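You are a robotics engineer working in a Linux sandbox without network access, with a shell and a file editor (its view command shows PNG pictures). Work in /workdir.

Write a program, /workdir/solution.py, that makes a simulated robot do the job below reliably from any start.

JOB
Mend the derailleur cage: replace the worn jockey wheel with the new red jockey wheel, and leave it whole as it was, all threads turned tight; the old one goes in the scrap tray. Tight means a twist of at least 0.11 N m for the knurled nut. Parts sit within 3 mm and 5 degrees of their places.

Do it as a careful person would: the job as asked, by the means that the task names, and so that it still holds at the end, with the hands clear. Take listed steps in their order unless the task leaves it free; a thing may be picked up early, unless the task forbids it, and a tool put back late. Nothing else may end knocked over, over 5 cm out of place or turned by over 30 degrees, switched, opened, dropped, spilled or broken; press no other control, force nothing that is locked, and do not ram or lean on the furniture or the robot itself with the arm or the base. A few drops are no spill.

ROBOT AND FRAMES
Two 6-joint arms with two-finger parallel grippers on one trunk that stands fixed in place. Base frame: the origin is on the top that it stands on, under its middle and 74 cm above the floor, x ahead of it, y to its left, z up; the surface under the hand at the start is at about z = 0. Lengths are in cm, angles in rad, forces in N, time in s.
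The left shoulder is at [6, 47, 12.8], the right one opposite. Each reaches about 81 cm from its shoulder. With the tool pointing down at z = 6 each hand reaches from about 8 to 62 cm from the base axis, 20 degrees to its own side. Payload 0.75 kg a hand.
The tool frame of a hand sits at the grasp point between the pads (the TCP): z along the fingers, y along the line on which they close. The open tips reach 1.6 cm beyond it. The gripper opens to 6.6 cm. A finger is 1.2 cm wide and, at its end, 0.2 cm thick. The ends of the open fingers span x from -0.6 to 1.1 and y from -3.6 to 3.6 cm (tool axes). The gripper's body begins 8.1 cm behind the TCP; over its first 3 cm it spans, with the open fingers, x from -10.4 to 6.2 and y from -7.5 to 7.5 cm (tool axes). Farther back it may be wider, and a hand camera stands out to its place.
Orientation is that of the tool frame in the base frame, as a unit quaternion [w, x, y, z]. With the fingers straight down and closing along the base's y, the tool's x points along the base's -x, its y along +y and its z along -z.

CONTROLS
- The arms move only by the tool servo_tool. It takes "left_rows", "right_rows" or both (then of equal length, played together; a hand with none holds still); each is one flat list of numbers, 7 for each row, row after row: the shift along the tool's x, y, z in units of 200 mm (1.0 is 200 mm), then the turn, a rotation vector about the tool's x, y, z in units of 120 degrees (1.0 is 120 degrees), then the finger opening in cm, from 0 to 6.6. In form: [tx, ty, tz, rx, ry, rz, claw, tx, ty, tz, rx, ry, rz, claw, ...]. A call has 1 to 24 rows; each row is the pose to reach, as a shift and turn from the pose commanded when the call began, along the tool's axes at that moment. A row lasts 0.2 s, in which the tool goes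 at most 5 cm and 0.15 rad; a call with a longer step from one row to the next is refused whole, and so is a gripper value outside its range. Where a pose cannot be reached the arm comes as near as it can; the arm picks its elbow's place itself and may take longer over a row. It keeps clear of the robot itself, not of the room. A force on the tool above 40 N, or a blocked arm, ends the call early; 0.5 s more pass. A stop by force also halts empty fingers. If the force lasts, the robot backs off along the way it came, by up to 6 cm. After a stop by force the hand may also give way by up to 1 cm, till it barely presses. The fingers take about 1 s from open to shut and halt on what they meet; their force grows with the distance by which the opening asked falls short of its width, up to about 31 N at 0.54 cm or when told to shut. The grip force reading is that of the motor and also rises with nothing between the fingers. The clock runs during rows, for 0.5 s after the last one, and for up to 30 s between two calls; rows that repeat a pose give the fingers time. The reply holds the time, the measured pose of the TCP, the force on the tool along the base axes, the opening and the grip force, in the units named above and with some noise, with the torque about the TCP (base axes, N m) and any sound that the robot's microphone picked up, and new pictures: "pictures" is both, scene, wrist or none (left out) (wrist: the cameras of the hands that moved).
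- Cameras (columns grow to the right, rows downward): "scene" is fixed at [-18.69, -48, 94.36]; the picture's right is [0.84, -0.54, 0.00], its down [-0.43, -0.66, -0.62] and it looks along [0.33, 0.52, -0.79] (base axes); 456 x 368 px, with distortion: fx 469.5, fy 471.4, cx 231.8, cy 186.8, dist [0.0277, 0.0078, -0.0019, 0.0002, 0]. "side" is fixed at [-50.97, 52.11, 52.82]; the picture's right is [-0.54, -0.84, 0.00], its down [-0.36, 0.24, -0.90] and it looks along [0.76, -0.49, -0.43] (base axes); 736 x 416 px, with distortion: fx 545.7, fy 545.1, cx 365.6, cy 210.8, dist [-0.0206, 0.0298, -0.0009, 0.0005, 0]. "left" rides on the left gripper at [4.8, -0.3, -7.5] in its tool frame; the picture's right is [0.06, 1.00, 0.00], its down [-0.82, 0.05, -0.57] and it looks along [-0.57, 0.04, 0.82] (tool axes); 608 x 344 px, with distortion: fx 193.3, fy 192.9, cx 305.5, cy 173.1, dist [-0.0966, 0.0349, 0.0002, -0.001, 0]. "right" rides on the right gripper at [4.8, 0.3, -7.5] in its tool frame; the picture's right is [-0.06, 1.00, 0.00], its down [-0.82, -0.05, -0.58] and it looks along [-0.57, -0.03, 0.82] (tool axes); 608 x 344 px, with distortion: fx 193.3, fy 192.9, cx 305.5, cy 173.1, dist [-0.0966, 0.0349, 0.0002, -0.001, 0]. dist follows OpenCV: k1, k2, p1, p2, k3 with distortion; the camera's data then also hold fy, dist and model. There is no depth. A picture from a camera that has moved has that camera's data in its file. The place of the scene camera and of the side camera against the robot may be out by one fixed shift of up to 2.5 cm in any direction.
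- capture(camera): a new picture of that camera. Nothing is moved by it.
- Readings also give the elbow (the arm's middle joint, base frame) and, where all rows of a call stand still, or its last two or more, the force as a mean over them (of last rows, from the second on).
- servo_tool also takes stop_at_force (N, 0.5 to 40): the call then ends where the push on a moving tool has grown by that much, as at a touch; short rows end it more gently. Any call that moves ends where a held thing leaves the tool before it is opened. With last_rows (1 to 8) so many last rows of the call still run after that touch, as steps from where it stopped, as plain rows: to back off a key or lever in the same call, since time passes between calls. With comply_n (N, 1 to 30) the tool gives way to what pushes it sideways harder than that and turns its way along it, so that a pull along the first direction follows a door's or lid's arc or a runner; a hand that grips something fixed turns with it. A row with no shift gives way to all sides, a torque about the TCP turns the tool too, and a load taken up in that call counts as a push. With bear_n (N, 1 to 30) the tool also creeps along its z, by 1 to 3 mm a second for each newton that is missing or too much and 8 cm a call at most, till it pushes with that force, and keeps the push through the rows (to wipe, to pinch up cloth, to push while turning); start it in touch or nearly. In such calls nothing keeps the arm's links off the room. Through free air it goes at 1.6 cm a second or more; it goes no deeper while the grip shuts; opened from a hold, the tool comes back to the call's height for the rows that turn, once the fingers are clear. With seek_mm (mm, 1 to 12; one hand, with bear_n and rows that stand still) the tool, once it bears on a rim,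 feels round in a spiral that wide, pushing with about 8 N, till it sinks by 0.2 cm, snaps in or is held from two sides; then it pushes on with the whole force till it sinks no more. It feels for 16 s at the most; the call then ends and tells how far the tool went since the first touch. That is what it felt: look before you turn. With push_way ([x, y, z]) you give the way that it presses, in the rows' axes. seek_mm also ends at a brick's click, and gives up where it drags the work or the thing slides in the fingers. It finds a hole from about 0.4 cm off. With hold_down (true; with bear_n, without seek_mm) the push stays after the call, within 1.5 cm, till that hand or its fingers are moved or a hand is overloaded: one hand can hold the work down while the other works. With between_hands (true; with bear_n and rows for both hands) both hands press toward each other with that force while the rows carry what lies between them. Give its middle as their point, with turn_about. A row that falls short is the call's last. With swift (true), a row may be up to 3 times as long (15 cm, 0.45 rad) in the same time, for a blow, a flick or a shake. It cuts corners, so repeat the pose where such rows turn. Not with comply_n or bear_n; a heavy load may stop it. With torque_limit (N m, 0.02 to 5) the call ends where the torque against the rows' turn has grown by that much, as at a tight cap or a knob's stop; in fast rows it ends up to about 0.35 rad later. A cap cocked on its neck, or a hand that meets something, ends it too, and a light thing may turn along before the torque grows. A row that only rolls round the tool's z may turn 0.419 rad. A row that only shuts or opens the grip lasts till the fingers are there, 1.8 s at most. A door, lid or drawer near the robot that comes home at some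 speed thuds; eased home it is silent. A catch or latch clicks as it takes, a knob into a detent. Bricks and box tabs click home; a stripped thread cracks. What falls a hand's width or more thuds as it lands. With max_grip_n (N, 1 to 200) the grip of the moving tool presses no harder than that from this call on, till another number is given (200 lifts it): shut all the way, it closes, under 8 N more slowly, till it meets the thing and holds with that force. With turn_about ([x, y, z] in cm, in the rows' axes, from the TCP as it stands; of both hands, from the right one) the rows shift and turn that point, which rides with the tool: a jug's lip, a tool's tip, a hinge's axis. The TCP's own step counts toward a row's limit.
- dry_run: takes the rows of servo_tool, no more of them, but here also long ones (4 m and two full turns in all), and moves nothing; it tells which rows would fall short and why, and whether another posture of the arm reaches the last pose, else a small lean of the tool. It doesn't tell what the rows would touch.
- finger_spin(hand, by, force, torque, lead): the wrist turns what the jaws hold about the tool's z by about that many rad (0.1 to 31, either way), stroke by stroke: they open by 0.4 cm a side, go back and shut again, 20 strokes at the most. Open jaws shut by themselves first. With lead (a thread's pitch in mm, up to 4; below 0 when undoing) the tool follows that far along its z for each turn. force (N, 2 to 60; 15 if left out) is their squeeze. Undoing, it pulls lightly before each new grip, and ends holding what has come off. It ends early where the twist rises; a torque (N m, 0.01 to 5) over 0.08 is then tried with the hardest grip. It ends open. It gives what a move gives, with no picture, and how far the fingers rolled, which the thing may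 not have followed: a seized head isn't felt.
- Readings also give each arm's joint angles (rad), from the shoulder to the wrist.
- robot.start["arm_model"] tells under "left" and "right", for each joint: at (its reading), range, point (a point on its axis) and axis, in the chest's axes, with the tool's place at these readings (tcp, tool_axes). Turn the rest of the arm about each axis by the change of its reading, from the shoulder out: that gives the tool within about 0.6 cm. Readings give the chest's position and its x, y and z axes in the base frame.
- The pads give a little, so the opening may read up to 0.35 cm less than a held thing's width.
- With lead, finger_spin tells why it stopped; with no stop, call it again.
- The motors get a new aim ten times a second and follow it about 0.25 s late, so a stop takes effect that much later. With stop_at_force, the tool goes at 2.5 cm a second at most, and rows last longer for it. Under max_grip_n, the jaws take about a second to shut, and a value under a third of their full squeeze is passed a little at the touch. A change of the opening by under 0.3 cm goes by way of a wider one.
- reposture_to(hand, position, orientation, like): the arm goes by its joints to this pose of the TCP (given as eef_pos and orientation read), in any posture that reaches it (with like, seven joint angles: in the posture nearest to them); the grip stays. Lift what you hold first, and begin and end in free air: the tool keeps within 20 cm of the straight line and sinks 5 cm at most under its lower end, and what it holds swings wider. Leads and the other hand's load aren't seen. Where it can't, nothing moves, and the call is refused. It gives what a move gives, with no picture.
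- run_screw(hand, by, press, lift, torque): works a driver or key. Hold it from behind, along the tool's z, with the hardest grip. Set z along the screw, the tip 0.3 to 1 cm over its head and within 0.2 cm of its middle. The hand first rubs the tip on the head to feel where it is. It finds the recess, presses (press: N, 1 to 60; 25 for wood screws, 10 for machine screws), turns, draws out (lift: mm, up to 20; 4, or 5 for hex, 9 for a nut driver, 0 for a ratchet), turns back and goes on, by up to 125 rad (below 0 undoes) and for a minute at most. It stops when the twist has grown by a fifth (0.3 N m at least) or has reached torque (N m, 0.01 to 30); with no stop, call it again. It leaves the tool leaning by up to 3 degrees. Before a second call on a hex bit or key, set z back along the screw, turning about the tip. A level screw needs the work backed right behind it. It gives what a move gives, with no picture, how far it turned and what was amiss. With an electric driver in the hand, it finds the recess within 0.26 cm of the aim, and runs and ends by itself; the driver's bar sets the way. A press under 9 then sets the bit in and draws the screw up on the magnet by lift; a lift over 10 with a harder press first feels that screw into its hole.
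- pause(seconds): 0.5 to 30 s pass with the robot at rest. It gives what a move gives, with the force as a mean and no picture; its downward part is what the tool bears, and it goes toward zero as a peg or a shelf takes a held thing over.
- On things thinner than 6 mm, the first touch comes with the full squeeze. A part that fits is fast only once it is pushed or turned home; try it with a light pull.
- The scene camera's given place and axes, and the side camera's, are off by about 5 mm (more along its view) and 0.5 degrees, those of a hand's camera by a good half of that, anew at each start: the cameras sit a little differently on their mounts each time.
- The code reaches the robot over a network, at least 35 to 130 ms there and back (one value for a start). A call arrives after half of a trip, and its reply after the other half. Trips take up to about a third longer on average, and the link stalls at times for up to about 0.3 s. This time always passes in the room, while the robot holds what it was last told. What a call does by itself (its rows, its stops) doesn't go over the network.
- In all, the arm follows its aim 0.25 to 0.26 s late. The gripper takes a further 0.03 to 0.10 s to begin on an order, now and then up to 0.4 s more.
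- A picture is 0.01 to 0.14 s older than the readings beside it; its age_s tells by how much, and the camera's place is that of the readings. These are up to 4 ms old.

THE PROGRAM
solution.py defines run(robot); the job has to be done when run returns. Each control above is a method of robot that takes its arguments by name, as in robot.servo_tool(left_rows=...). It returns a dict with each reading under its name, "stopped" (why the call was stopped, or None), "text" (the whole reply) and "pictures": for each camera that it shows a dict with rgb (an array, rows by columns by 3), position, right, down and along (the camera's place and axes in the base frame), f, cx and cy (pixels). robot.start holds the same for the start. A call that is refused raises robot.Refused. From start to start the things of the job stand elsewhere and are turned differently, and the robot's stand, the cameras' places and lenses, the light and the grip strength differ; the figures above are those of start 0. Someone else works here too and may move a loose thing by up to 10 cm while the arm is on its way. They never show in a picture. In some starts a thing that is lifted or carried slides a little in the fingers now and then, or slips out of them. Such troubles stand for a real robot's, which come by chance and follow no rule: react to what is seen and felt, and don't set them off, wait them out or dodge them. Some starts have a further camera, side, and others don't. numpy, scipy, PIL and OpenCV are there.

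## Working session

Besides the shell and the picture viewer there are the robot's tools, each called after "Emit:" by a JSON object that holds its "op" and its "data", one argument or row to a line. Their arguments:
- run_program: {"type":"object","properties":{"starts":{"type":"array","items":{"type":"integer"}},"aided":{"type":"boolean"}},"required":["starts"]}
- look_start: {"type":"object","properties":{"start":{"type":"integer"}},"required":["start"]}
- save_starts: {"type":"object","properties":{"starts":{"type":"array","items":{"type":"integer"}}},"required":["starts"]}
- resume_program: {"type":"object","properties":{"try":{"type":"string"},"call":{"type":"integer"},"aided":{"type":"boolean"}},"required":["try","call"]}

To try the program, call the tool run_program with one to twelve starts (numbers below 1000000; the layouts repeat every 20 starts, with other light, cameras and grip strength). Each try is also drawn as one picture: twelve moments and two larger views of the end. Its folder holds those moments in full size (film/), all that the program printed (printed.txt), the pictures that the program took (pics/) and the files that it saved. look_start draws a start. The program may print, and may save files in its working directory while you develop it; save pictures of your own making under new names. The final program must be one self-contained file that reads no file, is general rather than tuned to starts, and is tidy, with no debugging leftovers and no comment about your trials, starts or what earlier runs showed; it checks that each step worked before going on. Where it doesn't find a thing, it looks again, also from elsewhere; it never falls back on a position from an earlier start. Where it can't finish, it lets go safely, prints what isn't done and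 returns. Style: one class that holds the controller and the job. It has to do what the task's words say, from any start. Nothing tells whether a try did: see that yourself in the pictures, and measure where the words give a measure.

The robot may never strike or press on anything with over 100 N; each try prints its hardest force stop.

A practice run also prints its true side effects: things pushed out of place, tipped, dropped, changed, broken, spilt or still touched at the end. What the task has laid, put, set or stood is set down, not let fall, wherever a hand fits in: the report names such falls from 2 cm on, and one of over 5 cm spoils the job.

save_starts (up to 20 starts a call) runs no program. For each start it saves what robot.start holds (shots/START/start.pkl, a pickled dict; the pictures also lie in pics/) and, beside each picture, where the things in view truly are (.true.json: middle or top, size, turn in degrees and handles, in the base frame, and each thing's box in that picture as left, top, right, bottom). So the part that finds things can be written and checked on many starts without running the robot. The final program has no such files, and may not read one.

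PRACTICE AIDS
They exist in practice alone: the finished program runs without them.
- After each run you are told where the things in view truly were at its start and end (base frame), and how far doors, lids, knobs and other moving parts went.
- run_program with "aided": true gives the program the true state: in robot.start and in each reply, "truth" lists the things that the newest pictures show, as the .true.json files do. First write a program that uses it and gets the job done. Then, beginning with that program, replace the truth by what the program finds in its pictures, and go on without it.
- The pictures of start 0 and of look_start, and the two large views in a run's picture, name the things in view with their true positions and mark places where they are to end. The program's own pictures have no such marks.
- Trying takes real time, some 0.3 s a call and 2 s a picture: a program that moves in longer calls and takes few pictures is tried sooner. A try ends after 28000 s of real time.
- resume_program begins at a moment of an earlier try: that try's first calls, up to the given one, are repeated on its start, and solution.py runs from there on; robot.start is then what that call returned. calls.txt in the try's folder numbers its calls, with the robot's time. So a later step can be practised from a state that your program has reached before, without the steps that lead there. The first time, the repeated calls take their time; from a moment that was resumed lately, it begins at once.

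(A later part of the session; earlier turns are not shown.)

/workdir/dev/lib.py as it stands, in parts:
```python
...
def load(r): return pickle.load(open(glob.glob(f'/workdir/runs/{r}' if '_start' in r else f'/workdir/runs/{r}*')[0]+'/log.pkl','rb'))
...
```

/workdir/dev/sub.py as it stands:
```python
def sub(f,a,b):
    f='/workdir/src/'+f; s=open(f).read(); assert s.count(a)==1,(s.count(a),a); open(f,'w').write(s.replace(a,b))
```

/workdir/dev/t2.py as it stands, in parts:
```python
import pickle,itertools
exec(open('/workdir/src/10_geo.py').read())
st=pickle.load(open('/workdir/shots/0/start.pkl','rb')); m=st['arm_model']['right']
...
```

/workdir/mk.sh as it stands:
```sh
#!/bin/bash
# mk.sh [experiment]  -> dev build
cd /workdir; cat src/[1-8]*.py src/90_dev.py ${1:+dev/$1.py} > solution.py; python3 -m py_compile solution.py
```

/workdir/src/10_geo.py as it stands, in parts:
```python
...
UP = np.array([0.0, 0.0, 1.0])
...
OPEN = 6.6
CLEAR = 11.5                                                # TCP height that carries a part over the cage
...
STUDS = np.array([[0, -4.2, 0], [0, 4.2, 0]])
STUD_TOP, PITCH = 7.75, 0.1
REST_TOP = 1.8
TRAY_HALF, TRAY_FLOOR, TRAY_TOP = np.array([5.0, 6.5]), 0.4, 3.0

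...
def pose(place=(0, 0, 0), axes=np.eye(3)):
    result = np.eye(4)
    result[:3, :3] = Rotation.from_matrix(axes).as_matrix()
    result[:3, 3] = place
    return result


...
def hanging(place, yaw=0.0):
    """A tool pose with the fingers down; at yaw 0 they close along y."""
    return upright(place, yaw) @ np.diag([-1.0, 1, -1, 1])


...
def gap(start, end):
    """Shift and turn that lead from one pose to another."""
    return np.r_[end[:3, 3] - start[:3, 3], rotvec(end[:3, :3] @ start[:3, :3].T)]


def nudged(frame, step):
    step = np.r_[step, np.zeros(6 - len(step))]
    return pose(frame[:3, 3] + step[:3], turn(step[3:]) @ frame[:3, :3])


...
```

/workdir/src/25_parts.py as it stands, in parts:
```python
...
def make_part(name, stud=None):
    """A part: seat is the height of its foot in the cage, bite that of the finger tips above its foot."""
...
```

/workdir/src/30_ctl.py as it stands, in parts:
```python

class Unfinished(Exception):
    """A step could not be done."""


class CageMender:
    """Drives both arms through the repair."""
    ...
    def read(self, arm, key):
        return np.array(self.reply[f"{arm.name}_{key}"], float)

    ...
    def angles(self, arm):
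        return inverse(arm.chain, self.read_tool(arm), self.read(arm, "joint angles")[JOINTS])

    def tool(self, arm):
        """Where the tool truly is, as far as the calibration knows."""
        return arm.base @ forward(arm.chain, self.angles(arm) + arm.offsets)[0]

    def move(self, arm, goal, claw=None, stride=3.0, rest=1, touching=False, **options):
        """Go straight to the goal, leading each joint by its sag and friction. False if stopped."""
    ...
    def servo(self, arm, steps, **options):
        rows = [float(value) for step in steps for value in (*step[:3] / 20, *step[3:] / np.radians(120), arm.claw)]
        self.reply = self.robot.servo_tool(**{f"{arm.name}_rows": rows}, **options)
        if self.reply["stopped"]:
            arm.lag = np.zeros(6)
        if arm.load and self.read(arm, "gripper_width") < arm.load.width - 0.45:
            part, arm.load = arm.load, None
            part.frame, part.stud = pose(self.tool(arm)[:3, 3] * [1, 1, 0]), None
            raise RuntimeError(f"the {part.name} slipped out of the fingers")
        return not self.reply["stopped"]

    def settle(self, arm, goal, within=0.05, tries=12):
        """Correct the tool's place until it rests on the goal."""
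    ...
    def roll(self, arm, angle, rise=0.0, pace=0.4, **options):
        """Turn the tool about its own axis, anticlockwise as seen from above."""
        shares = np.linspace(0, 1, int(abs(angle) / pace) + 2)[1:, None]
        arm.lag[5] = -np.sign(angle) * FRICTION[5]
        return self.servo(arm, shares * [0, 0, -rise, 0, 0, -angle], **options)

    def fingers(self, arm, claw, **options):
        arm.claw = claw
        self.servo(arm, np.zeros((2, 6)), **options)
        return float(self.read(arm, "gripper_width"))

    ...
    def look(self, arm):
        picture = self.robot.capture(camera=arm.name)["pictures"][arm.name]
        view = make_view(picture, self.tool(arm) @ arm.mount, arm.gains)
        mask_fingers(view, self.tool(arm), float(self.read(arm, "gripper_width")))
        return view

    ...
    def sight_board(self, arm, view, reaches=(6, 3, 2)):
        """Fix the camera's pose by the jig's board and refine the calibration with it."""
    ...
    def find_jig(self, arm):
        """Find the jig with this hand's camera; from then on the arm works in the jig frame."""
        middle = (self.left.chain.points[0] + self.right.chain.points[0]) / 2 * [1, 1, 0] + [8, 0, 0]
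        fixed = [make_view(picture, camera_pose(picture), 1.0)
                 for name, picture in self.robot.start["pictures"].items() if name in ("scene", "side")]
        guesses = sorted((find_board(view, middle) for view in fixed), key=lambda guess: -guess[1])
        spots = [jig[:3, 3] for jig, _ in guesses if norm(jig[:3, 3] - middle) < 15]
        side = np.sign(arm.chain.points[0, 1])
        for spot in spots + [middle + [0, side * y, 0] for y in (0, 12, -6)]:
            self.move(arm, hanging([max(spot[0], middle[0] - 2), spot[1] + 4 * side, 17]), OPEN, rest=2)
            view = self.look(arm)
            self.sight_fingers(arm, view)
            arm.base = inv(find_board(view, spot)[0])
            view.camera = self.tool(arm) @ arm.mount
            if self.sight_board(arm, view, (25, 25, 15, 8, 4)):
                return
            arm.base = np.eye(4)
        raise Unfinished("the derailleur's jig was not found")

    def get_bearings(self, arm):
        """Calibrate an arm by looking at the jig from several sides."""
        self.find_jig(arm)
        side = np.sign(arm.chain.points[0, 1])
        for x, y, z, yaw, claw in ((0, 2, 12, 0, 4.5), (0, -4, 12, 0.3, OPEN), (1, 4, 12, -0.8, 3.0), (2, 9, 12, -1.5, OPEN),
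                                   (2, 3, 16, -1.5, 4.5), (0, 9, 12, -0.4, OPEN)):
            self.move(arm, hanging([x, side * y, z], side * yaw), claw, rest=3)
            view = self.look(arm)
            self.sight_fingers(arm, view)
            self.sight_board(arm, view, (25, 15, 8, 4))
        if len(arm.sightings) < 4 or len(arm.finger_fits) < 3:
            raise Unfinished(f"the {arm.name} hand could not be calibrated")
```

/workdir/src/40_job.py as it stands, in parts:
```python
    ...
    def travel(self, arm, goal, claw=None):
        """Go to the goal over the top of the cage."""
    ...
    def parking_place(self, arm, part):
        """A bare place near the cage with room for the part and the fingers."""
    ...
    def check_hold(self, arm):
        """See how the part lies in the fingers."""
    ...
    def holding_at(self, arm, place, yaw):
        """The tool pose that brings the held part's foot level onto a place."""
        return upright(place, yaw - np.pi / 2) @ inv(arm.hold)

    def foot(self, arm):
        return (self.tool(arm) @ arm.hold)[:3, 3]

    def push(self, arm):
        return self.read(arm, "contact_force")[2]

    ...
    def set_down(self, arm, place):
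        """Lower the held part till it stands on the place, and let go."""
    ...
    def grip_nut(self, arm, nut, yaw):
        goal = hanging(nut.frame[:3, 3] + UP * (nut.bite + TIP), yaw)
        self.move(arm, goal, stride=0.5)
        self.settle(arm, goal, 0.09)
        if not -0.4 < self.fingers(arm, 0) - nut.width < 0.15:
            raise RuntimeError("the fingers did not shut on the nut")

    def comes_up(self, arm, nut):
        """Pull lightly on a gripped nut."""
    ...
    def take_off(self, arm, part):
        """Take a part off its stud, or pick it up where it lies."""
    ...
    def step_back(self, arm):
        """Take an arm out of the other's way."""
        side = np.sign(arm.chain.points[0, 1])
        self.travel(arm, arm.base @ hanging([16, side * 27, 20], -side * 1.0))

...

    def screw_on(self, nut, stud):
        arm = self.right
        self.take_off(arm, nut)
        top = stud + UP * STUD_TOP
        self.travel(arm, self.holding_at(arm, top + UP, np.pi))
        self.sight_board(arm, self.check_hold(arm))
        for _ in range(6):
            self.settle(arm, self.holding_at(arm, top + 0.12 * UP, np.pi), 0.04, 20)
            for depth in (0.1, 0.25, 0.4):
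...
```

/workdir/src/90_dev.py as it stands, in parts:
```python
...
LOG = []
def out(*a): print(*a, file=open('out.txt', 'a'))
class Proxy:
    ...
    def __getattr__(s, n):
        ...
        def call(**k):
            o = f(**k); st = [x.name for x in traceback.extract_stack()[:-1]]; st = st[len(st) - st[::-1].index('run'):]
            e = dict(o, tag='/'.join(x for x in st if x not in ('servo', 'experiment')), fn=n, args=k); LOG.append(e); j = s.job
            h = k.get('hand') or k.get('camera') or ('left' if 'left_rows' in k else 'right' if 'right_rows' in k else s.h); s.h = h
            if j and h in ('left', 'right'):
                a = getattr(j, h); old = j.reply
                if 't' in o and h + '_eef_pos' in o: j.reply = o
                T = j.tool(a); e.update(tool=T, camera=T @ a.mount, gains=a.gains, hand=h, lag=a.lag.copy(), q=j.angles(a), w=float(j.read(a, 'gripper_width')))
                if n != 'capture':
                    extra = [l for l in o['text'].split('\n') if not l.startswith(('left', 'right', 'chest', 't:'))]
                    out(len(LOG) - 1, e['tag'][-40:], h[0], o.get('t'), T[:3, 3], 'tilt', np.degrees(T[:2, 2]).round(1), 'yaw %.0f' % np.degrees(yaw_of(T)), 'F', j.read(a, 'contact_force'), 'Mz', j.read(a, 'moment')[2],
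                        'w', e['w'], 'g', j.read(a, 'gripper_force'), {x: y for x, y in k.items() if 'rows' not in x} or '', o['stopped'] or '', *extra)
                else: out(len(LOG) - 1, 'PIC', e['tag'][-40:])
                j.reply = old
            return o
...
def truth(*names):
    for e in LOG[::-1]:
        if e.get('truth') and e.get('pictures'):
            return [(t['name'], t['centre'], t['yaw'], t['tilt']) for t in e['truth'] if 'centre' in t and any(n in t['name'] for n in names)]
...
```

Emit:
{"op": "resume_program", "data": {
  "try": "010_start0",
  "call": 781,
  "aided": true
}}

```text
start 0: the program ran to its end; ended at 1093 s after 112 calls; force stops 0; side effects: none; picture: runs/011_start0/film.png
truly, at the start (base frame, cm): red jockey wheel middle [12.0, 4.2, 5.4], turned -90.0 degrees; bearing seal middle [12.0, 4.2, 6.0], turned -90.0 degrees; red jockey wheel middle [10.4, -23.2, 2.2], turned -62.0 degrees; bearing seal middle [12.0, -4.2, 6.0], turned -90.0 degrees; cage plate middle [12.0, 0.0, 7.3], turned -90.0 degrees; knurled nut middle [12.0, 4.2, 7.7], turned -90.0 degrees; knurled nut middle [12.0, -4.2, 7.7], turned -90.0 degrees; worn jockey wheel middle [12.0, -4.2, 5.4], turned -90.0 degrees; scrap tray top [12.0, 28.0, 0.4], turned -90.0 degrees; oil can middle [49.8, 43.0, 9.3], turned -104.0 degrees; masking tape middle [52.2, -43.0, 1.3], turned -76.0 degrees; scrap tray middle [12.0, 28.0, 1.5], turned -90.0 degrees; leaflet middle [43.2, -1.1, 13.3], turned -88.0 degrees; wheel rest middle [10.4, -23.2, 0.9], turned -62.0 degrees
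truly, at the end (base frame, cm): red jockey wheel middle [12.0, 4.2, 5.4], turned -90.0 degrees; bearing seal middle [12.0, 4.2, 6.0], turned -90.0 degrees; red jockey wheel middle [12.0, -4.2, 5.4], turned -143.0 degrees; bearing seal middle [12.0, -4.2, 6.0], turned -89.0 degrees; cage plate middle [12.0, 0.0, 7.3], turned -90.0 degrees; knurled nut middle [12.0, -4.2, 7.6], turned 18.0 degrees; knurled nut middle [18.0, -3.9, 2.0], turned -105.0 degrees; worn jockey wheel middle [11.7, 28.3, 0.8], turned -163.0 degrees; scrap tray top [11.9, 28.1, 0.4], turned -90.0 degrees; wheel rest middle [10.4, -23.2, 0.9], turned -62.0 degrees; scrap tray middle [11.9, 28.1, 1.5], turned -90.0 degrees; leaflet middle [43.2, -1.1, 13.3], turned -88.0 degrees; oil can middle [49.8, 43.0, 9.3], turned -104.0 degrees
calls 113 pics 43 cpu 1
```

```bash
cd /workdir && f=$(ls -d runs/* | tail -1)/out.txt; grep -E "^(step|pause|lim|spin|back|-)|lead|sound|crack" $f | cut -c1-420
```

```text
-1.006 ([12.0, -4.2, 7.6], 25.0, 0)
step 0 -0.988 0.06 ([12.0, -4.2, 7.6], 24.0, 0)
step 1 -0.978 0.04 ([12.0, -4.2, 7.6], 23.0, 0)
step 2 -0.967 0.01 ([12.0, -4.2, 7.6], 23.0, 0)
step 3 -0.954 0.03 ([12.0, -4.2, 7.6], 22.0, 0)
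step 4 -0.945 0.06 ([12.0, -4.2, 7.6], 21.0, 0)
step 5 -0.934 0.04 ([12.0, -4.2, 7.6], 21.0, 0)
step 6 -0.919 0.07 ([12.0, -4.2, 7.6], 20.0, 0)
step 7 -0.909 0.05 ([12.0, -4.2, 7.6], 19.0, 0)
step 8 -0.898 0.1 ([12.0, -4.2, 7.6], 19.0, 0)
step 9 -0.889 0.16 ([12.0, -4.2, 7.6], 18.0, 0)
step 10 -0.88 0.18 ([12.0, -4.2, 7.6], 18.0, 0)
step 11 -0.865 0.19 ([12.0, -4.2, 7.6], 18.0, 0)
step 12 -0.854 0.18 ([12.0, -4.2, 7.6], 18.0, 0)
step 13 -0.838 0.18 ([12.0, -4.2, 7.6], 18.0, 0)
step 14 -0.829 0.15 ([12.0, -4.2, 7.6], 18.0, 0)
step 15 -0.815 0.16 ([12.0, -4.2, 7.6], 18.0, 0)
pause -0.814 0.12
pause -0.814 0.1
pause -0.814 0.13
lim 0.1 False 0.029 -0.14 ([12.0, -4.2, 7.6], 18.0, 0) 
lim 0.15 False 0.048 -0.12 ([12.0, -4.2, 7.6], 18.0, 0) 
lim 0.2 False 0.707 -0.19 ([12.0, -4.2, 7.6], 18.0, 0) 
lim 0.25 False 0.919 -0.05 ([12.0, -4.2, 7.6], 18.0, 0) 
lim 0.3 True 1.089 0.07 ([12.0, -4.2, 7.6], 18.0, 0) 
lim 0.4 True 1.085 0.04 ([12.0, -4.2, 7.6], 18.0, 0) 
lim 0.5 True 1.087 0.05 ([12.0, -4.2, 7.6], 18.0, 0) 
76  r 1073.7 [11.52 -5.27  8.83] tilt [-1.9 -1.7] yaw 87 F [-1.4 -0.1  0.7] Mz 0.02 w 0.0 g 24.2 {'hand': 'right', 'by': 3, 'lead': 1, 'torque': 0.13, 'force': 31} the jaws are shut, and hold nothing fingers rolled: 0.0 strokes: 0 stopped: the jaws are shut, and hold nothing
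spin 0.13 ([12.0, -4.2, 7.6], 18.0, 0)
78  r 1076.0 [11.53 -5.27  8.82] tilt [-1.9 -1.7] yaw 87 F [-0.9  0.4  1.6] Mz 0.04 w 0.0 g 24.2 {'hand': 'right', 'by': 3, 'lead': 1, 'torque': 0.2, 'force': 31} the jaws are shut, and hold nothing fingers rolled: 0.0 strokes: 0 stopped: the jaws are shut, and hold nothing
spin 0.2 ([12.0, -4.2, 7.6], 18.0, 0)
back 0 0.995 -0.03 ([12.0, -4.2, 7.6], 18.0, 0)
back 1 0.984 -0.04 ([12.0, -4.2, 7.6], 18.0, 0)
back 2 0.973 0.01 ([12.0, -4.2, 7.6], 18.0, 0)
back 3 0.962 -0.05 ([12.0, -4.2, 7.6], 18.0, 0)
back 4 0.943 -0.04 ([12.0, -4.2, 7.6], 18.0, 0)
back 5 0.934 -0.06 ([12.0, -4.2, 7.6], 18.0, 0)
back 6 0.916 -0.03 ([12.0, -4.2, 7.6], 18.0, 0)
back 7 0.913 -0.02 ([12.0, -4.2, 7.6], 18.0, 0)
back 8 0.898 -0.07 ([12.0, -4.2, 7.6], 18.0, 0)
back 9 0.89 -0.03 ([12.0, -4.2, 7.6], 18.0, 0)
back 10 0.881 -0.02 ([12.0, -4.2, 7.6], 18.0, 0)
back 11 0.868 -0.04 ([12.0, -4.2, 7.6], 18.0, 0)
back 0.366 -0.01 ([12.0, -4.2, 7.6], 18.0, 0)
back -0.132 0.0 ([12.0, -4.2, 7.6], 18.0, 0)
back -0.628 0.0 ([12.0, -4.2, 7.6], 18.0, 0)
```

```bash
cd /workdir && cat > dev/x4.py <<'E'
def experiment(j):
    a = j.right; a.claw = 0; G = j.tool(a)
    q = lambda: round(j.angles(a)[5], 3)
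    def tr(): j.look(a); return truth('nut')[0][2]
    def regrip(y):
        j.fingers(a, 3); H = nudged(G, [0, 0, 0, *(G[:3, 2] * y)]); j.move(a, H); j.settle(a, H); j.fingers(a, 0)
    def back():
        regrip(2); o = []
        for k in range(16): j.servo(a, np.array([[0, 0, 0, 0, 0, -0.015]])); o.append('%.2f/%d' % (j.read(a, 'moment')[2], tr()))
        for k in range(6): j.roll(a, 0.1, pace=.05); o.append('%.2f/%d' % (j.read(a, 'moment')[2], tr()))
        out('back', *o)
    def fwd(n, step, pace):
        regrip(1); o = []
        for k in range(n): j.roll(a, -step, pace=pace); o.append('%.2f/%d' % (j.read(a, 'moment')[2], tr()))
        out('fwd', step, pace, *o, gap(G, j.tool(a))[:3])
    j.roll(a, -0.7); fwd(14, 0.015, .05); back()
    fwd(10, .1, .05); back()
    fwd(3, .3, .3); back()
    regrip(1); j.fingers(a, 3)
    j.reply = j.robot.finger_spin(hand='right', by=3, lead=1, torque=0.16, force=31); out('spin', tr()); back()
E
./mk.sh x4
```

```text
(no output)
```

Emit:
{"op": "resume_program", "data": {
  "try": "010_start0",
  "call": 781,
  "aided": true
}}

```text
start 0: the program ran to its end; ended at 1206 s after 311 calls; force stops 0; side effects: cage nut is still touched; picture: runs/012_start0/film.png
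truly, at the start (base frame, cm): red jockey wheel middle [12.0, 4.2, 5.4], turned -90.0 degrees; bearing seal middle [12.0, 4.2, 6.0], turned -90.0 degrees; red jockey wheel middle [10.4, -23.2, 2.2], turned -62.0 degrees; bearing seal middle [12.0, -4.2, 6.0], turned -90.0 degrees; cage plate middle [12.0, 0.0, 7.3], turned -90.0 degrees; knurled nut middle [12.0, 4.2, 7.7], turned -90.0 degrees; knurled nut middle [12.0, -4.2, 7.7], turned -90.0 degrees; worn jockey wheel middle [12.0, -4.2, 5.4], turned -90.0 degrees; scrap tray top [12.0, 28.0, 0.4], turned -90.0 degrees; oil can middle [49.8, 43.0, 9.3], turned -104.0 degrees; masking tape middle [52.2, -43.0, 1.3], turned -76.0 degrees; scrap tray middle [12.0, 28.0, 1.5], turned -90.0 degrees; leaflet middle [43.2, -1.1, 13.3], turned -88.0 degrees; wheel rest middle [10.4, -23.2, 0.9], turned -62.0 degrees
truly, at the end (base frame, cm): red jockey wheel middle [12.0, 4.2, 5.4], turned -90.0 degrees; bearing seal middle [12.0, 4.2, 6.0], turned -90.0 degrees; red jockey wheel middle [12.0, -4.2, 5.4], turned -143.0 degrees; bearing seal middle [12.0, -4.2, 6.0], turned -89.0 degrees; cage plate middle [12.1, 0.0, 7.3], turned -90.0 degrees; knurled nut middle [12.0, -4.2, 7.7], turned 49.0 degrees; knurled nut middle [18.0, -3.9, 2.0], turned -105.0 degrees; worn jockey wheel middle [11.7, 28.3, 0.8], turned -163.0 degrees; scrap tray top [11.9, 28.1, 0.4], turned -90.0 degrees; scrap tray middle [11.9, 28.1, 1.5], turned -90.0 degrees; wheel rest middle [10.4, -23.2, 0.9], turned -62.0 degrees; leaflet middle [43.2, -1.1, 13.3], turned -88.0 degrees; oil can middle [49.8, 43.0, 9.3], turned -104.0 degrees
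calls 312 pics 118 cpu 4
```

```bash
cd /workdir && f=$(ls -d runs/* | tail -1)/out.txt; grep -E "^(fwd|spin|back|-)|lead|sound|crack" $f | cut -c1-520
```

```text
fwd 0.015 0.05 0.06/24 0.03/23 0.04/22 0.06/21 0.04/20 0.08/19 0.10/19 0.09/19 0.14/19 0.08/19 0.12/19 0.14/19 0.15/19 0.16/19 [-0.06  0.06  0.12]
back -0.19/19 -0.19/19 -0.21/19 -0.20/19 -0.03/20 -0.04/21 -0.08/22 -0.02/23 -0.06/24 -0.08/25 -0.08/25 -0.08/26 -0.02/27 -0.07/28 -0.06/29 -0.09/30 -0.05/36 -0.04/41 -0.07/48 -0.06/53 -0.03/59 -0.08/65
fwd 0.1 0.05 -0.01/59 0.06/53 0.05/48 0.04/42 0.07/37 0.03/31 0.03/25 0.08/20 0.15/18 0.17/18 [0.06 0.18 0.06]
back -0.21/18 -0.19/18 -0.17/18 -0.20/18 -0.20/19 -0.24/19 -0.22/19 -0.21/19 -0.23/19 -0.17/19 -0.21/19 -0.21/19 -0.23/19 -0.25/19 -0.26/19 -0.22/19 -0.19/19 -0.21/19 -0.21/20 -0.05/26 -0.10/32 -0.02/38
fwd 0.3 0.3 0.05/23 0.19/19 0.14/19 [0.02 0.12 0.02]
back -0.19/19 -0.18/19 -0.17/19 -0.24/19 -0.23/19 -0.17/19 -0.20/19 -0.24/19 -0.17/19 -0.17/19 -0.18/19 -0.21/19 -0.20/19 -0.24/19 -0.02/20 -0.07/21 -0.08/27 -0.07/32 -0.04/38 -0.06/44 -0.05/50 -0.04/55
255  r 1171.8 [11.61 -4.11  8.39] tilt [-1.6  2. ] yaw 116 F [-0.2  0.4 -0.7] Mz -0.01 w 2.86 g 0.1 {'hand': 'right', 'by': 3, 'lead': 1, 'torque': 0.16, 'force': 31} the twist at the wrist rose to the torque asked for fingers rolled: 1.117 strokes: 2 stopped: the twist at the wrist rose to the torque asked for
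spin 19.0
back -0.18/19 -0.23/19 -0.20/19 -0.23/19 -0.20/19 -0.15/19 -0.25/19 -0.23/19 -0.22/19 -0.22/19 -0.24/19 -0.21/19 -0.20/19 -0.21/19 -0.20/19 -0.20/19 -0.25/21 -0.26/26 -0.07/32 -0.05/38 -0.04/44 -0.06/49
```

```bash
cd /workdir && python3 - <<'E'
import sys; sys.path.insert(0,'/workdir/dev')
from sub import sub
s=open('src/40_job.py').read()
i=s.index('    def screw_on')
s=s[:i]+'''    def start_nut(self, arm, nut, stud):
        """Set a nut on its stud and turn it till it withstands a pull."""
        top, sweep = stud + UP * STUD_TOP, np.pi + 0.8
        self.travel(arm, self.holding_at(arm, top + UP, np.pi))
        for _ in range(6):
            self.sight_board(arm, self.check_hold(arm))
            self.settle(arm, self.holding_at(arm, top + 0.15 * UP, np.pi), 0.05, 20)
            for depth in (0.1, 0.25, 0.4):
                self.move(arm, self.holding_at(arm, top - depth * UP, np.pi), stride=0.1, touching=True)
                if self.push(arm) > 4:
                    break
            out('nut at', self.foot(arm) - top)  # DEV
            self.roll(arm, -sweep, pace=0.25)
            nut.frame = pose(np.r_[stud[:2], self.foot(arm)[2]])
            if not self.comes_up(arm, nut):
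                nut.stud = stud
                self.fingers(arm, 3.0)
                self.roll(arm, sweep)
                return
            self.roll(arm, sweep)
        raise RuntimeError("the nut does not take the thread")

    def screw_on(self, nut, stud):
        arm = self.right
        if nut.stud is None:
            self.take_off(arm, nut)
            self.start_nut(arm, nut, stud)
        else:
            self.travel(arm, hanging(stud + UP * CLEAR, np.pi), 3.0)
        snug = False
        for _ in range(24):
            self.grip_nut(arm, nut, np.pi / 2 if snug else np.pi)
            start = self.angles(arm)[5]
            if not snug:
                snug = not self.roll(arm, -np.pi, -PITCH / 2, pace=0.2, torque_limit=0.09)
            elif not self.roll(arm, -0.5, pace=0.05, torque_limit=TIGHT):
                self.roll(arm, -0.3, pace=0.05)
                break
            else:
                snug = False
            turned = self.angles(arm)[5] - start
            nut.frame[2, 3] = max(nut.frame[2, 3] - PITCH * turned / (2 * np.pi), nut.seat)
            self.fingers(arm, 3.0)
            self.roll(arm, turned)
        else:
            raise RuntimeError("the nut does not come tight")
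        self.fingers(arm, 3.0)
        self.move(arm, nudged(self.tool(arm), UP * 3), stride=1.0)

    def get_ready(self):
        for arm in (self.left, self.right):
            place = self.tool(arm)[:3, 3]
            self.move(arm, hanging([20, place[1], max(place[2], 27)]))
            self.step_back(arm)
        for arm in (self.left, self.right):
            self.get_bearings(arm)
            self.step_back(arm)

    def recover(self):
        for arm in (self.left, self.right):
            tool = self.tool(arm)
            if not arm.load and arm.claw == 0:
                self.fingers(arm, min(self.read(arm, "gripper_width") + 1.3, OPEN))
            if tool[2, 3] < CLEAR:
                self.move(arm, nudged(tool, UP * (CLEAR - tool[2, 3])), stride=0.5)
            self.look(arm); out(truth('nut', 'plate', 'seal', 'cover', 'wheel'))  # DEV
            if arm.load:
                self.set_down(arm, self.parking_place(arm, arm.load))
        self.step_back(self.left)

    def attempt(self, what, step, *things):
        for count in range(4):
            try:
                if count:
                    self.recover()
                step(*things)
                return True
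            except (RuntimeError, self.robot.Refused) as mishap:
                print(len(LOG), end=' '); out('MISHAP', what, mishap)  # DEV
                print(f"Trouble while trying to {what}: {mishap}.")
        return False

    def run(self):
        self.get_ready()
        stud = STUDS[0]
        self.tray = np.array([0, 25, TRAY_FLOOR])
        self.nuts = [make_part("nut", place) for place in STUDS]
        plate = make_part("cage plate", np.zeros(3))
        cover, seal, worn = (make_part(name, stud) for name in ("dust cover", "bearing seal", "worn wheel"))
        new = make_part("new wheel")
        new.frame = pose([0, -20, REST_TOP])
        steps = [(f"take the {part.name} off", self.put_aside, part) for part in (*self.nuts, plate, cover, seal)]
        steps += [("put the worn wheel in the scrap tray", self.scrap, worn)]
        steps += [(f"put the {part.name} on", self.put_on, part, stud) for part in (new, seal, cover)]
        steps += [("put the cage plate on", self.put_on, plate, np.zeros(3))]
        steps += [("screw a nut on tight", self.screw_on, nut, place) for nut, place in zip(self.nuts, STUDS)]
        while steps and self.attempt(*steps[0]):
            steps.pop(0)
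        self.step_back(self.right)
        print("Not done: " + "; ".join(step[0] for step in steps) if steps else "The cage is mended.")
'''
open('src/40_job.py','w').write(s)
sub('10_geo.py','REST_TOP = 1.8\n','TIGHT = 0.14  # N m, with a margin over the 0.11 asked for\nREST_TOP = 1.8\n')
sub('30_ctl.py','''class Unfinished(Exception):
    """A step could not be done."""


''','')
sub('30_ctl.py','Unfinished("the der','RuntimeError("the der'); sub('30_ctl.py','Unfinished(f','RuntimeError(f')
sub('90_dev.py',", o['stopped'] or '', *extra)",", *[x[:110] for x in extra])")
sub('90_dev.py',"T = j.tool(a); e.update(","T = j.tool(a); e.update(load=a.load and a.load.name, hold=a.hold, ")
E
./mk.sh
```

```text
(no output)
```

Emit:
{"op": "run_program", "data": {
  "starts": [1,2,3,5,6,15],
  "aided": true
}}

```text
start 1: the program ran to its end; ended at 1390 s after 1007 calls; force stops 0; side effects: none; picture: runs/013_start1/film.png
truly, at the start (base frame, cm): red jockey wheel middle [12.0, 4.2, 5.4], turned -90.0 degrees; bearing seal middle [12.0, 4.2, 6.0], turned -90.0 degrees; red jockey wheel middle [15.0, -22.1, 2.2], turned -119.0 degrees; bearing seal middle [12.0, -4.2, 6.0], turned -90.0 degrees; cage plate middle [12.0, 0.0, 7.3], turned -90.0 degrees; knurled nut middle [12.0, 4.2, 7.7], turned -90.0 degrees; knurled nut middle [12.0, -4.2, 7.7], turned -90.0 degrees; worn jockey wheel middle [12.0, -4.2, 5.4], turned -90.0 degrees; scrap tray top [12.0, 28.0, 0.4], turned -90.0 degrees; masking tape middle [52.2, -43.0, 1.3], turned -76.0 degrees; oil can middle [49.8, 43.0, 9.3], turned -104.0 degrees; leaflet middle [41.9, -10.5, 13.3], turned -77.0 degrees; scrap tray middle [12.0, 28.0, 1.5], turned -90.0 degrees; wheel rest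 middle [15.0, -22.1, 0.9], turned -119.0 degrees
truly, at the end (base frame, cm): red jockey wheel middle [12.0, 4.2, 5.4], turned -90.0 degrees; bearing seal middle [12.0, 4.2, 6.0], turned -90.0 degrees; dust cover middle [12.0, 4.2, 6.4], turned -90.0 degrees; red jockey wheel middle [12.0, -4.2, 5.4], turned 170.0 degrees; bearing seal middle [12.0, -4.2, 6.0], turned -90.0 degrees; cage plate middle [12.0, 0.0, 7.3], turned -89.0 degrees; knurled nut middle [12.0, 4.2, 7.6], turned 11.0 degrees; knurled nut middle [12.0, -4.2, 7.7], turned 48.0 degrees; worn jockey wheel middle [12.1, 28.1, 0.8], turned -160.0 degrees; scrap tray top [12.1, 28.2, 0.4], turned -90.0 degrees; scrap tray middle [12.1, 28.2, 1.5], turned -90.0 degrees; wheel rest middle [15.0, -22.1, 0.9], turned -119.0 degrees; leaflet middle [41.9, -10.5, 13.3], turned -77.0 degrees; oil can middle [49.8, 43.0, 9.3], turned -104.0 degrees; masking tape middle [52.2, -43.0, 1.3], turned -76.0 degrees
365 Trouble while trying to take the dust cover off: the fingers did not shut on the dust cover.
The cage is mended.
calls 1008 pics 76 cpu 20

start 2: the program ran to its end; ended at 1283 s after 967 calls; force stops 0; side effects: none; picture: runs/013_start2/film.png
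truly, at the start (base frame, cm): red jockey wheel middle [12.0, 4.2, 5.4], turned -90.0 degrees; bearing seal middle [12.0, 4.2, 6.0], turned -90.0 degrees; red jockey wheel middle [16.7, -26.3, 2.2], turned -97.0 degrees; bearing seal middle [12.0, -4.2, 6.0], turned -90.0 degrees; cage plate middle [12.0, 0.0, 7.3], turned -90.0 degrees; knurled nut middle [12.0, 4.2, 7.7], turned -90.0 degrees; knurled nut middle [12.0, -4.2, 7.7], turned -90.0 degrees; worn jockey wheel middle [12.0, -4.2, 5.4], turned -90.0 degrees; scrap tray top [12.0, 28.0, 0.4], turned -90.0 degrees; leaflet middle [41.5, -12.0, 13.3], turned -78.0 degrees; oil can middle [49.8, 43.1, 9.3], turned -104.0 degrees; wheel rest middle [16.7, -26.3, 0.9], turned -97.0 degrees; scrap tray middle [12.0, 28.0, 1.5], turned -90.0 degrees
truly, at the end (base frame, cm): red jockey wheel middle [12.0, 4.2, 5.4], turned -90.0 degrees; bearing seal middle [12.0, 4.2, 6.0], turned -90.0 degrees; dust cover middle [12.0, 4.2, 6.4], turned -90.0 degrees; red jockey wheel middle [12.0, -4.2, 5.4], turned -161.0 degrees; bearing seal middle [12.0, -4.2, 6.0], turned -91.0 degrees; cage plate middle [12.0, -0.1, 7.3], turned -90.0 degrees; knurled nut middle [12.0, 4.2, 7.6], turned 18.0 degrees; knurled nut middle [12.0, -4.2, 7.6], turned 27.0 degrees; worn jockey wheel middle [11.9, 27.9, 0.8], turned -164.0 degrees; scrap tray top [11.9, 28.0, 0.4], turned -89.0 degrees; wheel rest middle [16.7, -26.3, 0.9], turned -97.0 degrees; scrap tray middle [11.9, 28.0, 1.5], turned -89.0 degrees; leaflet middle [41.5, -12.0, 13.3], turned -78.0 degrees; oil can middle [49.8, 43.1, 9.3], turned -104.0 degrees; masking tape middle [52.2, -43.0, 1.3], turned -76.0 degrees
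The cage is mended.
calls 968 pics 68 cpu 19

start 3: the program ran to its end; ended at 255 s after 196 calls; force stops 0; side effects: none; picture: runs/013_start3/film.png
truly, at the start (base frame, cm): red jockey wheel middle [12.0, 4.2, 5.4], turned -90.0 degrees; bearing seal middle [12.0, 4.2, 6.0], turned -90.0 degrees; red jockey wheel middle [11.3, -20.3, 2.2], turned -113.0 degrees; bearing seal middle [12.0, -4.2, 6.0], turned -90.0 degrees; dust cover middle [12.0, -4.2, 6.4], turned -90.0 degrees; cage plate middle [12.0, 0.0, 7.3], turned -90.0 degrees; knurled nut middle [12.0, 4.2, 7.7], turned -90.0 degrees; knurled nut middle [12.0, -4.2, 7.7], turned -90.0 degrees; worn jockey wheel middle [12.0, -4.2, 5.4], turned -90.0 degrees; scrap tray top [12.0, 28.0, 0.4], turned -90.0 degrees; leaflet middle [42.4, -11.7, 13.3], turned -106.0 degrees; wheel rest middle [11.3, -20.3, 0.9], turned -113.0 degrees; scrap tray middle [12.0, 28.0, 1.5], turned -90.0 degrees; oil can middle [49.8, 43.1, 9.3], turned -104.0 degrees
truly, at the end (base frame, cm): red jockey wheel middle [12.0, 4.2, 5.4], turned -90.0 degrees; bearing seal middle [12.0, 4.2, 6.0], turned -90.0 degrees; red jockey wheel middle [11.3, -20.3, 2.2], turned -113.0 degrees; bearing seal middle [12.0, -4.2, 6.0], turned -90.0 degrees; dust cover middle [12.0, -4.2, 6.4], turned -90.0 degrees; cage plate middle [12.0, 0.0, 7.3], turned -90.0 degrees; knurled nut middle [12.0, 4.2, 7.7], turned -90.0 degrees; knurled nut middle [12.0, -4.2, 8.2], turned -138.0 degrees; worn jockey wheel middle [12.0, -4.2, 5.4], turned -90.0 degrees; scrap tray top [12.0, 28.0, 0.4], turned -90.0 degrees; scrap tray middle [12.0, 28.0, 1.5], turned -90.0 degrees; wheel rest middle [11.3, -20.3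, 0.9], turned -113.0 degrees; leaflet middle [42.4, -11.7, 13.3], turned -106.0 degrees; oil can middle [49.8, 43.1, 9.3], turned -104.0 degrees; masking tape middle [52.2, -43.0, 1.3], turned -76.0 degrees
138 Trouble while trying to take the nut off: the nut slipped out of the fingers.
159 Trouble while trying to take the nut off: the nut was not found.
177 Trouble while trying to take the nut off: the nut was not found.
195 Trouble while trying to take the nut off: the nut was not found.
Not done: take the nut off; take the nut off; take the cage plate off; take the dust cover off; take the bearing seal off; put the worn wheel in the scrap tray; put the new wheel on; put the bearing seal on; put the dust cover on; put the cage plate on; screw a nut on tight; screw a nut on tight
calls 197 pics 39 cpu 6

start 5: the program ran to its end; ended at 429 s after 318 calls; force stops 0; side effects: none; picture: runs/013_start5/film.png
truly, at the start (base frame, cm): red jockey wheel middle [12.0, -0.8, 5.4], turned -90.0 degrees; bearing seal middle [12.0, -0.8, 6.0], turned -90.0 degrees; red jockey wheel middle [5.5, -17.8, 2.2], turned -53.0 degrees; bearing seal middle [12.0, -9.2, 6.0], turned -90.0 degrees; cage plate middle [12.0, -5.0, 7.3], turned -90.0 degrees; knurled nut middle [12.0, -0.8, 7.7], turned -90.0 degrees; knurled nut middle [12.0, -9.2, 7.7], turned -90.0 degrees; worn jockey wheel middle [12.0, -9.2, 5.4], turned -90.0 degrees; scrap tray top [12.0, 23.0, 0.4], turned -90.0 degrees; leaflet middle [45.4, -9.9, 13.3], turned -99.0 degrees; wheel rest middle [5.5, -17.8, 0.9], turned -53.0 degrees; scrap tray middle [12.0, 23.0, 1.5], turned -90.0 degrees; oil can middle [49.8, 38.0, 9.3], turned -104.0 degrees; masking tape middle [52.2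, -48.0, 1.3], turned -76.0 degrees
truly, at the end (base frame, cm): red jockey wheel middle [12.0, -0.8, 5.4], turned -90.0 degrees; bearing seal middle [12.0, -0.8, 6.0], turned -90.0 degrees; red jockey wheel middle [5.5, -17.8, 2.2], turned -53.0 degrees; bearing seal middle [12.0, -9.2, 6.0], turned -90.0 degrees; cage plate middle [12.0, -4.9, 7.3], turned -90.0 degrees; knurled nut middle [12.0, -0.8, 8.1], turned -153.0 degrees; knurled nut middle [17.8, -9.1, 2.0], turned -140.0 degrees; worn jockey wheel middle [12.0, -9.2, 5.4], turned -90.0 degrees; scrap tray top [12.0, 23.0, 0.4], turned -90.0 degrees; scrap tray middle [12.0, 23.0, 1.5], turned -90.0 degrees; wheel rest middle [5.5, -17.8, 0.9], turned -53.0 degrees; leaflet middle [45.4, -9.9, 13.3], turned -99.0 degrees; oil can middle [49.8, 38.0, 9.3], turned -104.0 degrees
262 Trouble while trying to take the nut off: the nut slipped out of the fingers.
282 Trouble while trying to take the nut off: the fingers did not get round the nut.
301 Trouble while trying to take the nut off: the fingers did not get round the nut.
316 Trouble while trying to take the nut off: the fingers did not get round the nut.
Not done: take the nut off; take the cage plate off; take the dust cover off; take the bearing seal off; put the worn wheel in the scrap tray; put the new wheel on; put the bearing seal on; put the dust cover on; put the cage plate on; screw a nut on tight; screw a nut on tight
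calls 319 pics 36 cpu 7

start 6: the program ran to its end; ended at 1220 s after 895 calls; force stops 0; side effects: none; picture: runs/013_start6/film.png
truly, at the start (base frame, cm): red jockey wheel middle [12.0, 4.2, 5.4], turned -90.0 degrees; bearing seal middle [12.0, 4.2, 6.0], turned -90.0 degrees; red jockey wheel middle [1.7, -15.5, 2.2], turned -55.0 degrees; bearing seal middle [12.0, -4.2, 6.0], turned -90.0 degrees; cage plate middle [12.0, 0.0, 7.3], turned -90.0 degrees; knurled nut middle [12.0, 4.2, 7.7], turned -90.0 degrees; knurled nut middle [12.0, -4.2, 7.7], turned -90.0 degrees; worn jockey wheel middle [12.0, -4.2, 5.4], turned -90.0 degrees; scrap tray top [12.0, 28.0, 0.4], turned -90.0 degrees; leaflet middle [39.4, -5.9, 13.3], turned -100.0 degrees; scrap tray middle [12.0, 28.0, 1.5], turned -90.0 degrees; wheel rest middle [1.7, -15.5, 0.9], turned -55.0 degrees; oil can middle [49.8, 43.0, 9.3], turned -104.0 degrees
truly, at the end (base frame, cm): red jockey wheel middle [12.0, 4.2, 5.4], turned -90.0 degrees; bearing seal middle [12.0, 4.2, 6.0], turned -90.0 degrees; red jockey wheel middle [12.0, -4.2, 5.4], turned -94.0 degrees; bearing seal middle [12.0, -4.2, 6.0], turned -89.0 degrees; cage plate middle [12.0, 0.0, 7.3], turned -89.0 degrees; knurled nut middle [12.0, 4.2, 7.6], turned 23.0 degrees; knurled nut middle [12.0, -4.2, 7.6], turned 36.0 degrees; worn jockey wheel middle [12.3, 28.2, 0.8], turned -161.0 degrees; scrap tray top [12.1, 28.1, 0.4], turned -90.0 degrees; scrap tray middle [12.1, 28.1, 1.5], turned -90.0 degrees; wheel rest middle [1.7, -15.5, 0.9], turned -55.0 degrees; leaflet middle [39.4, -5.9, 13.3], turned -100.0 degrees; oil can middle [49.8, 43.0, 9.3], turned -104.0 degrees; masking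 tape middle [52.2, -43.0, 1.3], turned -76.0 degrees
480 Trouble while trying to put the bearing seal on: the bearing seal is stuck.
The cage is mended.
calls 896 pics 74 cpu 18

start 15: the program ran to its end; ended at 1270 s after 917 calls; force stops 0; side effects: none; picture: runs/013_start15/film.png
truly, at the start (base frame, cm): red jockey wheel middle [12.0, 4.2, 5.4], turned -90.0 degrees; bearing seal middle [12.0, 4.2, 6.0], turned -90.0 degrees; red jockey wheel middle [17.2, -24.0, 2.2], turned -99.0 degrees; bearing seal middle [12.0, -4.2, 6.0], turned -90.0 degrees; cage plate middle [12.0, 0.0, 7.3], turned -90.0 degrees; knurled nut middle [12.0, 4.2, 7.7], turned -90.0 degrees; knurled nut middle [12.0, -4.2, 7.7], turned -90.0 degrees; worn jockey wheel middle [12.0, -4.2, 5.4], turned -90.0 degrees; scrap tray top [12.0, 28.0, 0.4], turned -90.0 degrees; oil can middle [49.8, 43.0, 9.3], turned -104.0 degrees; masking tape middle [52.2, -43.0, 1.3], turned -76.0 degrees; leaflet middle [35.4, 7.2, 13.3], turned -98.0 degrees; wheel rest middle [17.2, -24.0, 0.9], turned -99.0 degrees; scrap tray middle [12.0, 28.0, 1.5], turned -90.0 degrees
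truly, at the end (base frame, cm): red jockey wheel middle [12.0, 4.2, 5.4], turned -90.0 degrees; bearing seal middle [12.0, 4.2, 6.0], turned -90.0 degrees; dust cover middle [12.0, 4.2, 6.4], turned -90.0 degrees; red jockey wheel middle [12.0, -4.2, 5.4], turned -164.0 degrees; bearing seal middle [12.0, -4.2, 6.0], turned -90.0 degrees; cage plate middle [12.0, -0.1, 7.3], turned -90.0 degrees; knurled nut middle [12.0, -4.2, 7.7], turned 1.0 degrees; knurled nut middle [12.0, 4.2, 7.6], turned -99.0 degrees; worn jockey wheel middle [12.1, 27.8, 0.8], turned -161.0 degrees; scrap tray top [12.0, 27.8, 0.4], turned -90.0 degrees; wheel rest middle [17.2, -24.0, 0.9], turned -99.0 degrees; scrap tray middle [12.0, 27.8, 1.5], turned -90.0 degrees; leaflet middle [35.4, 7.2, 13.3], turned -98.0 degrees; oil can middle [49.8, 43.0, 9.3], turned -104.0 degrees; masking tape middle [52.2, -43.0, 1.3], turned -76.0 degrees
The cage is mended.
calls 918 pics 68 cpu 18
```

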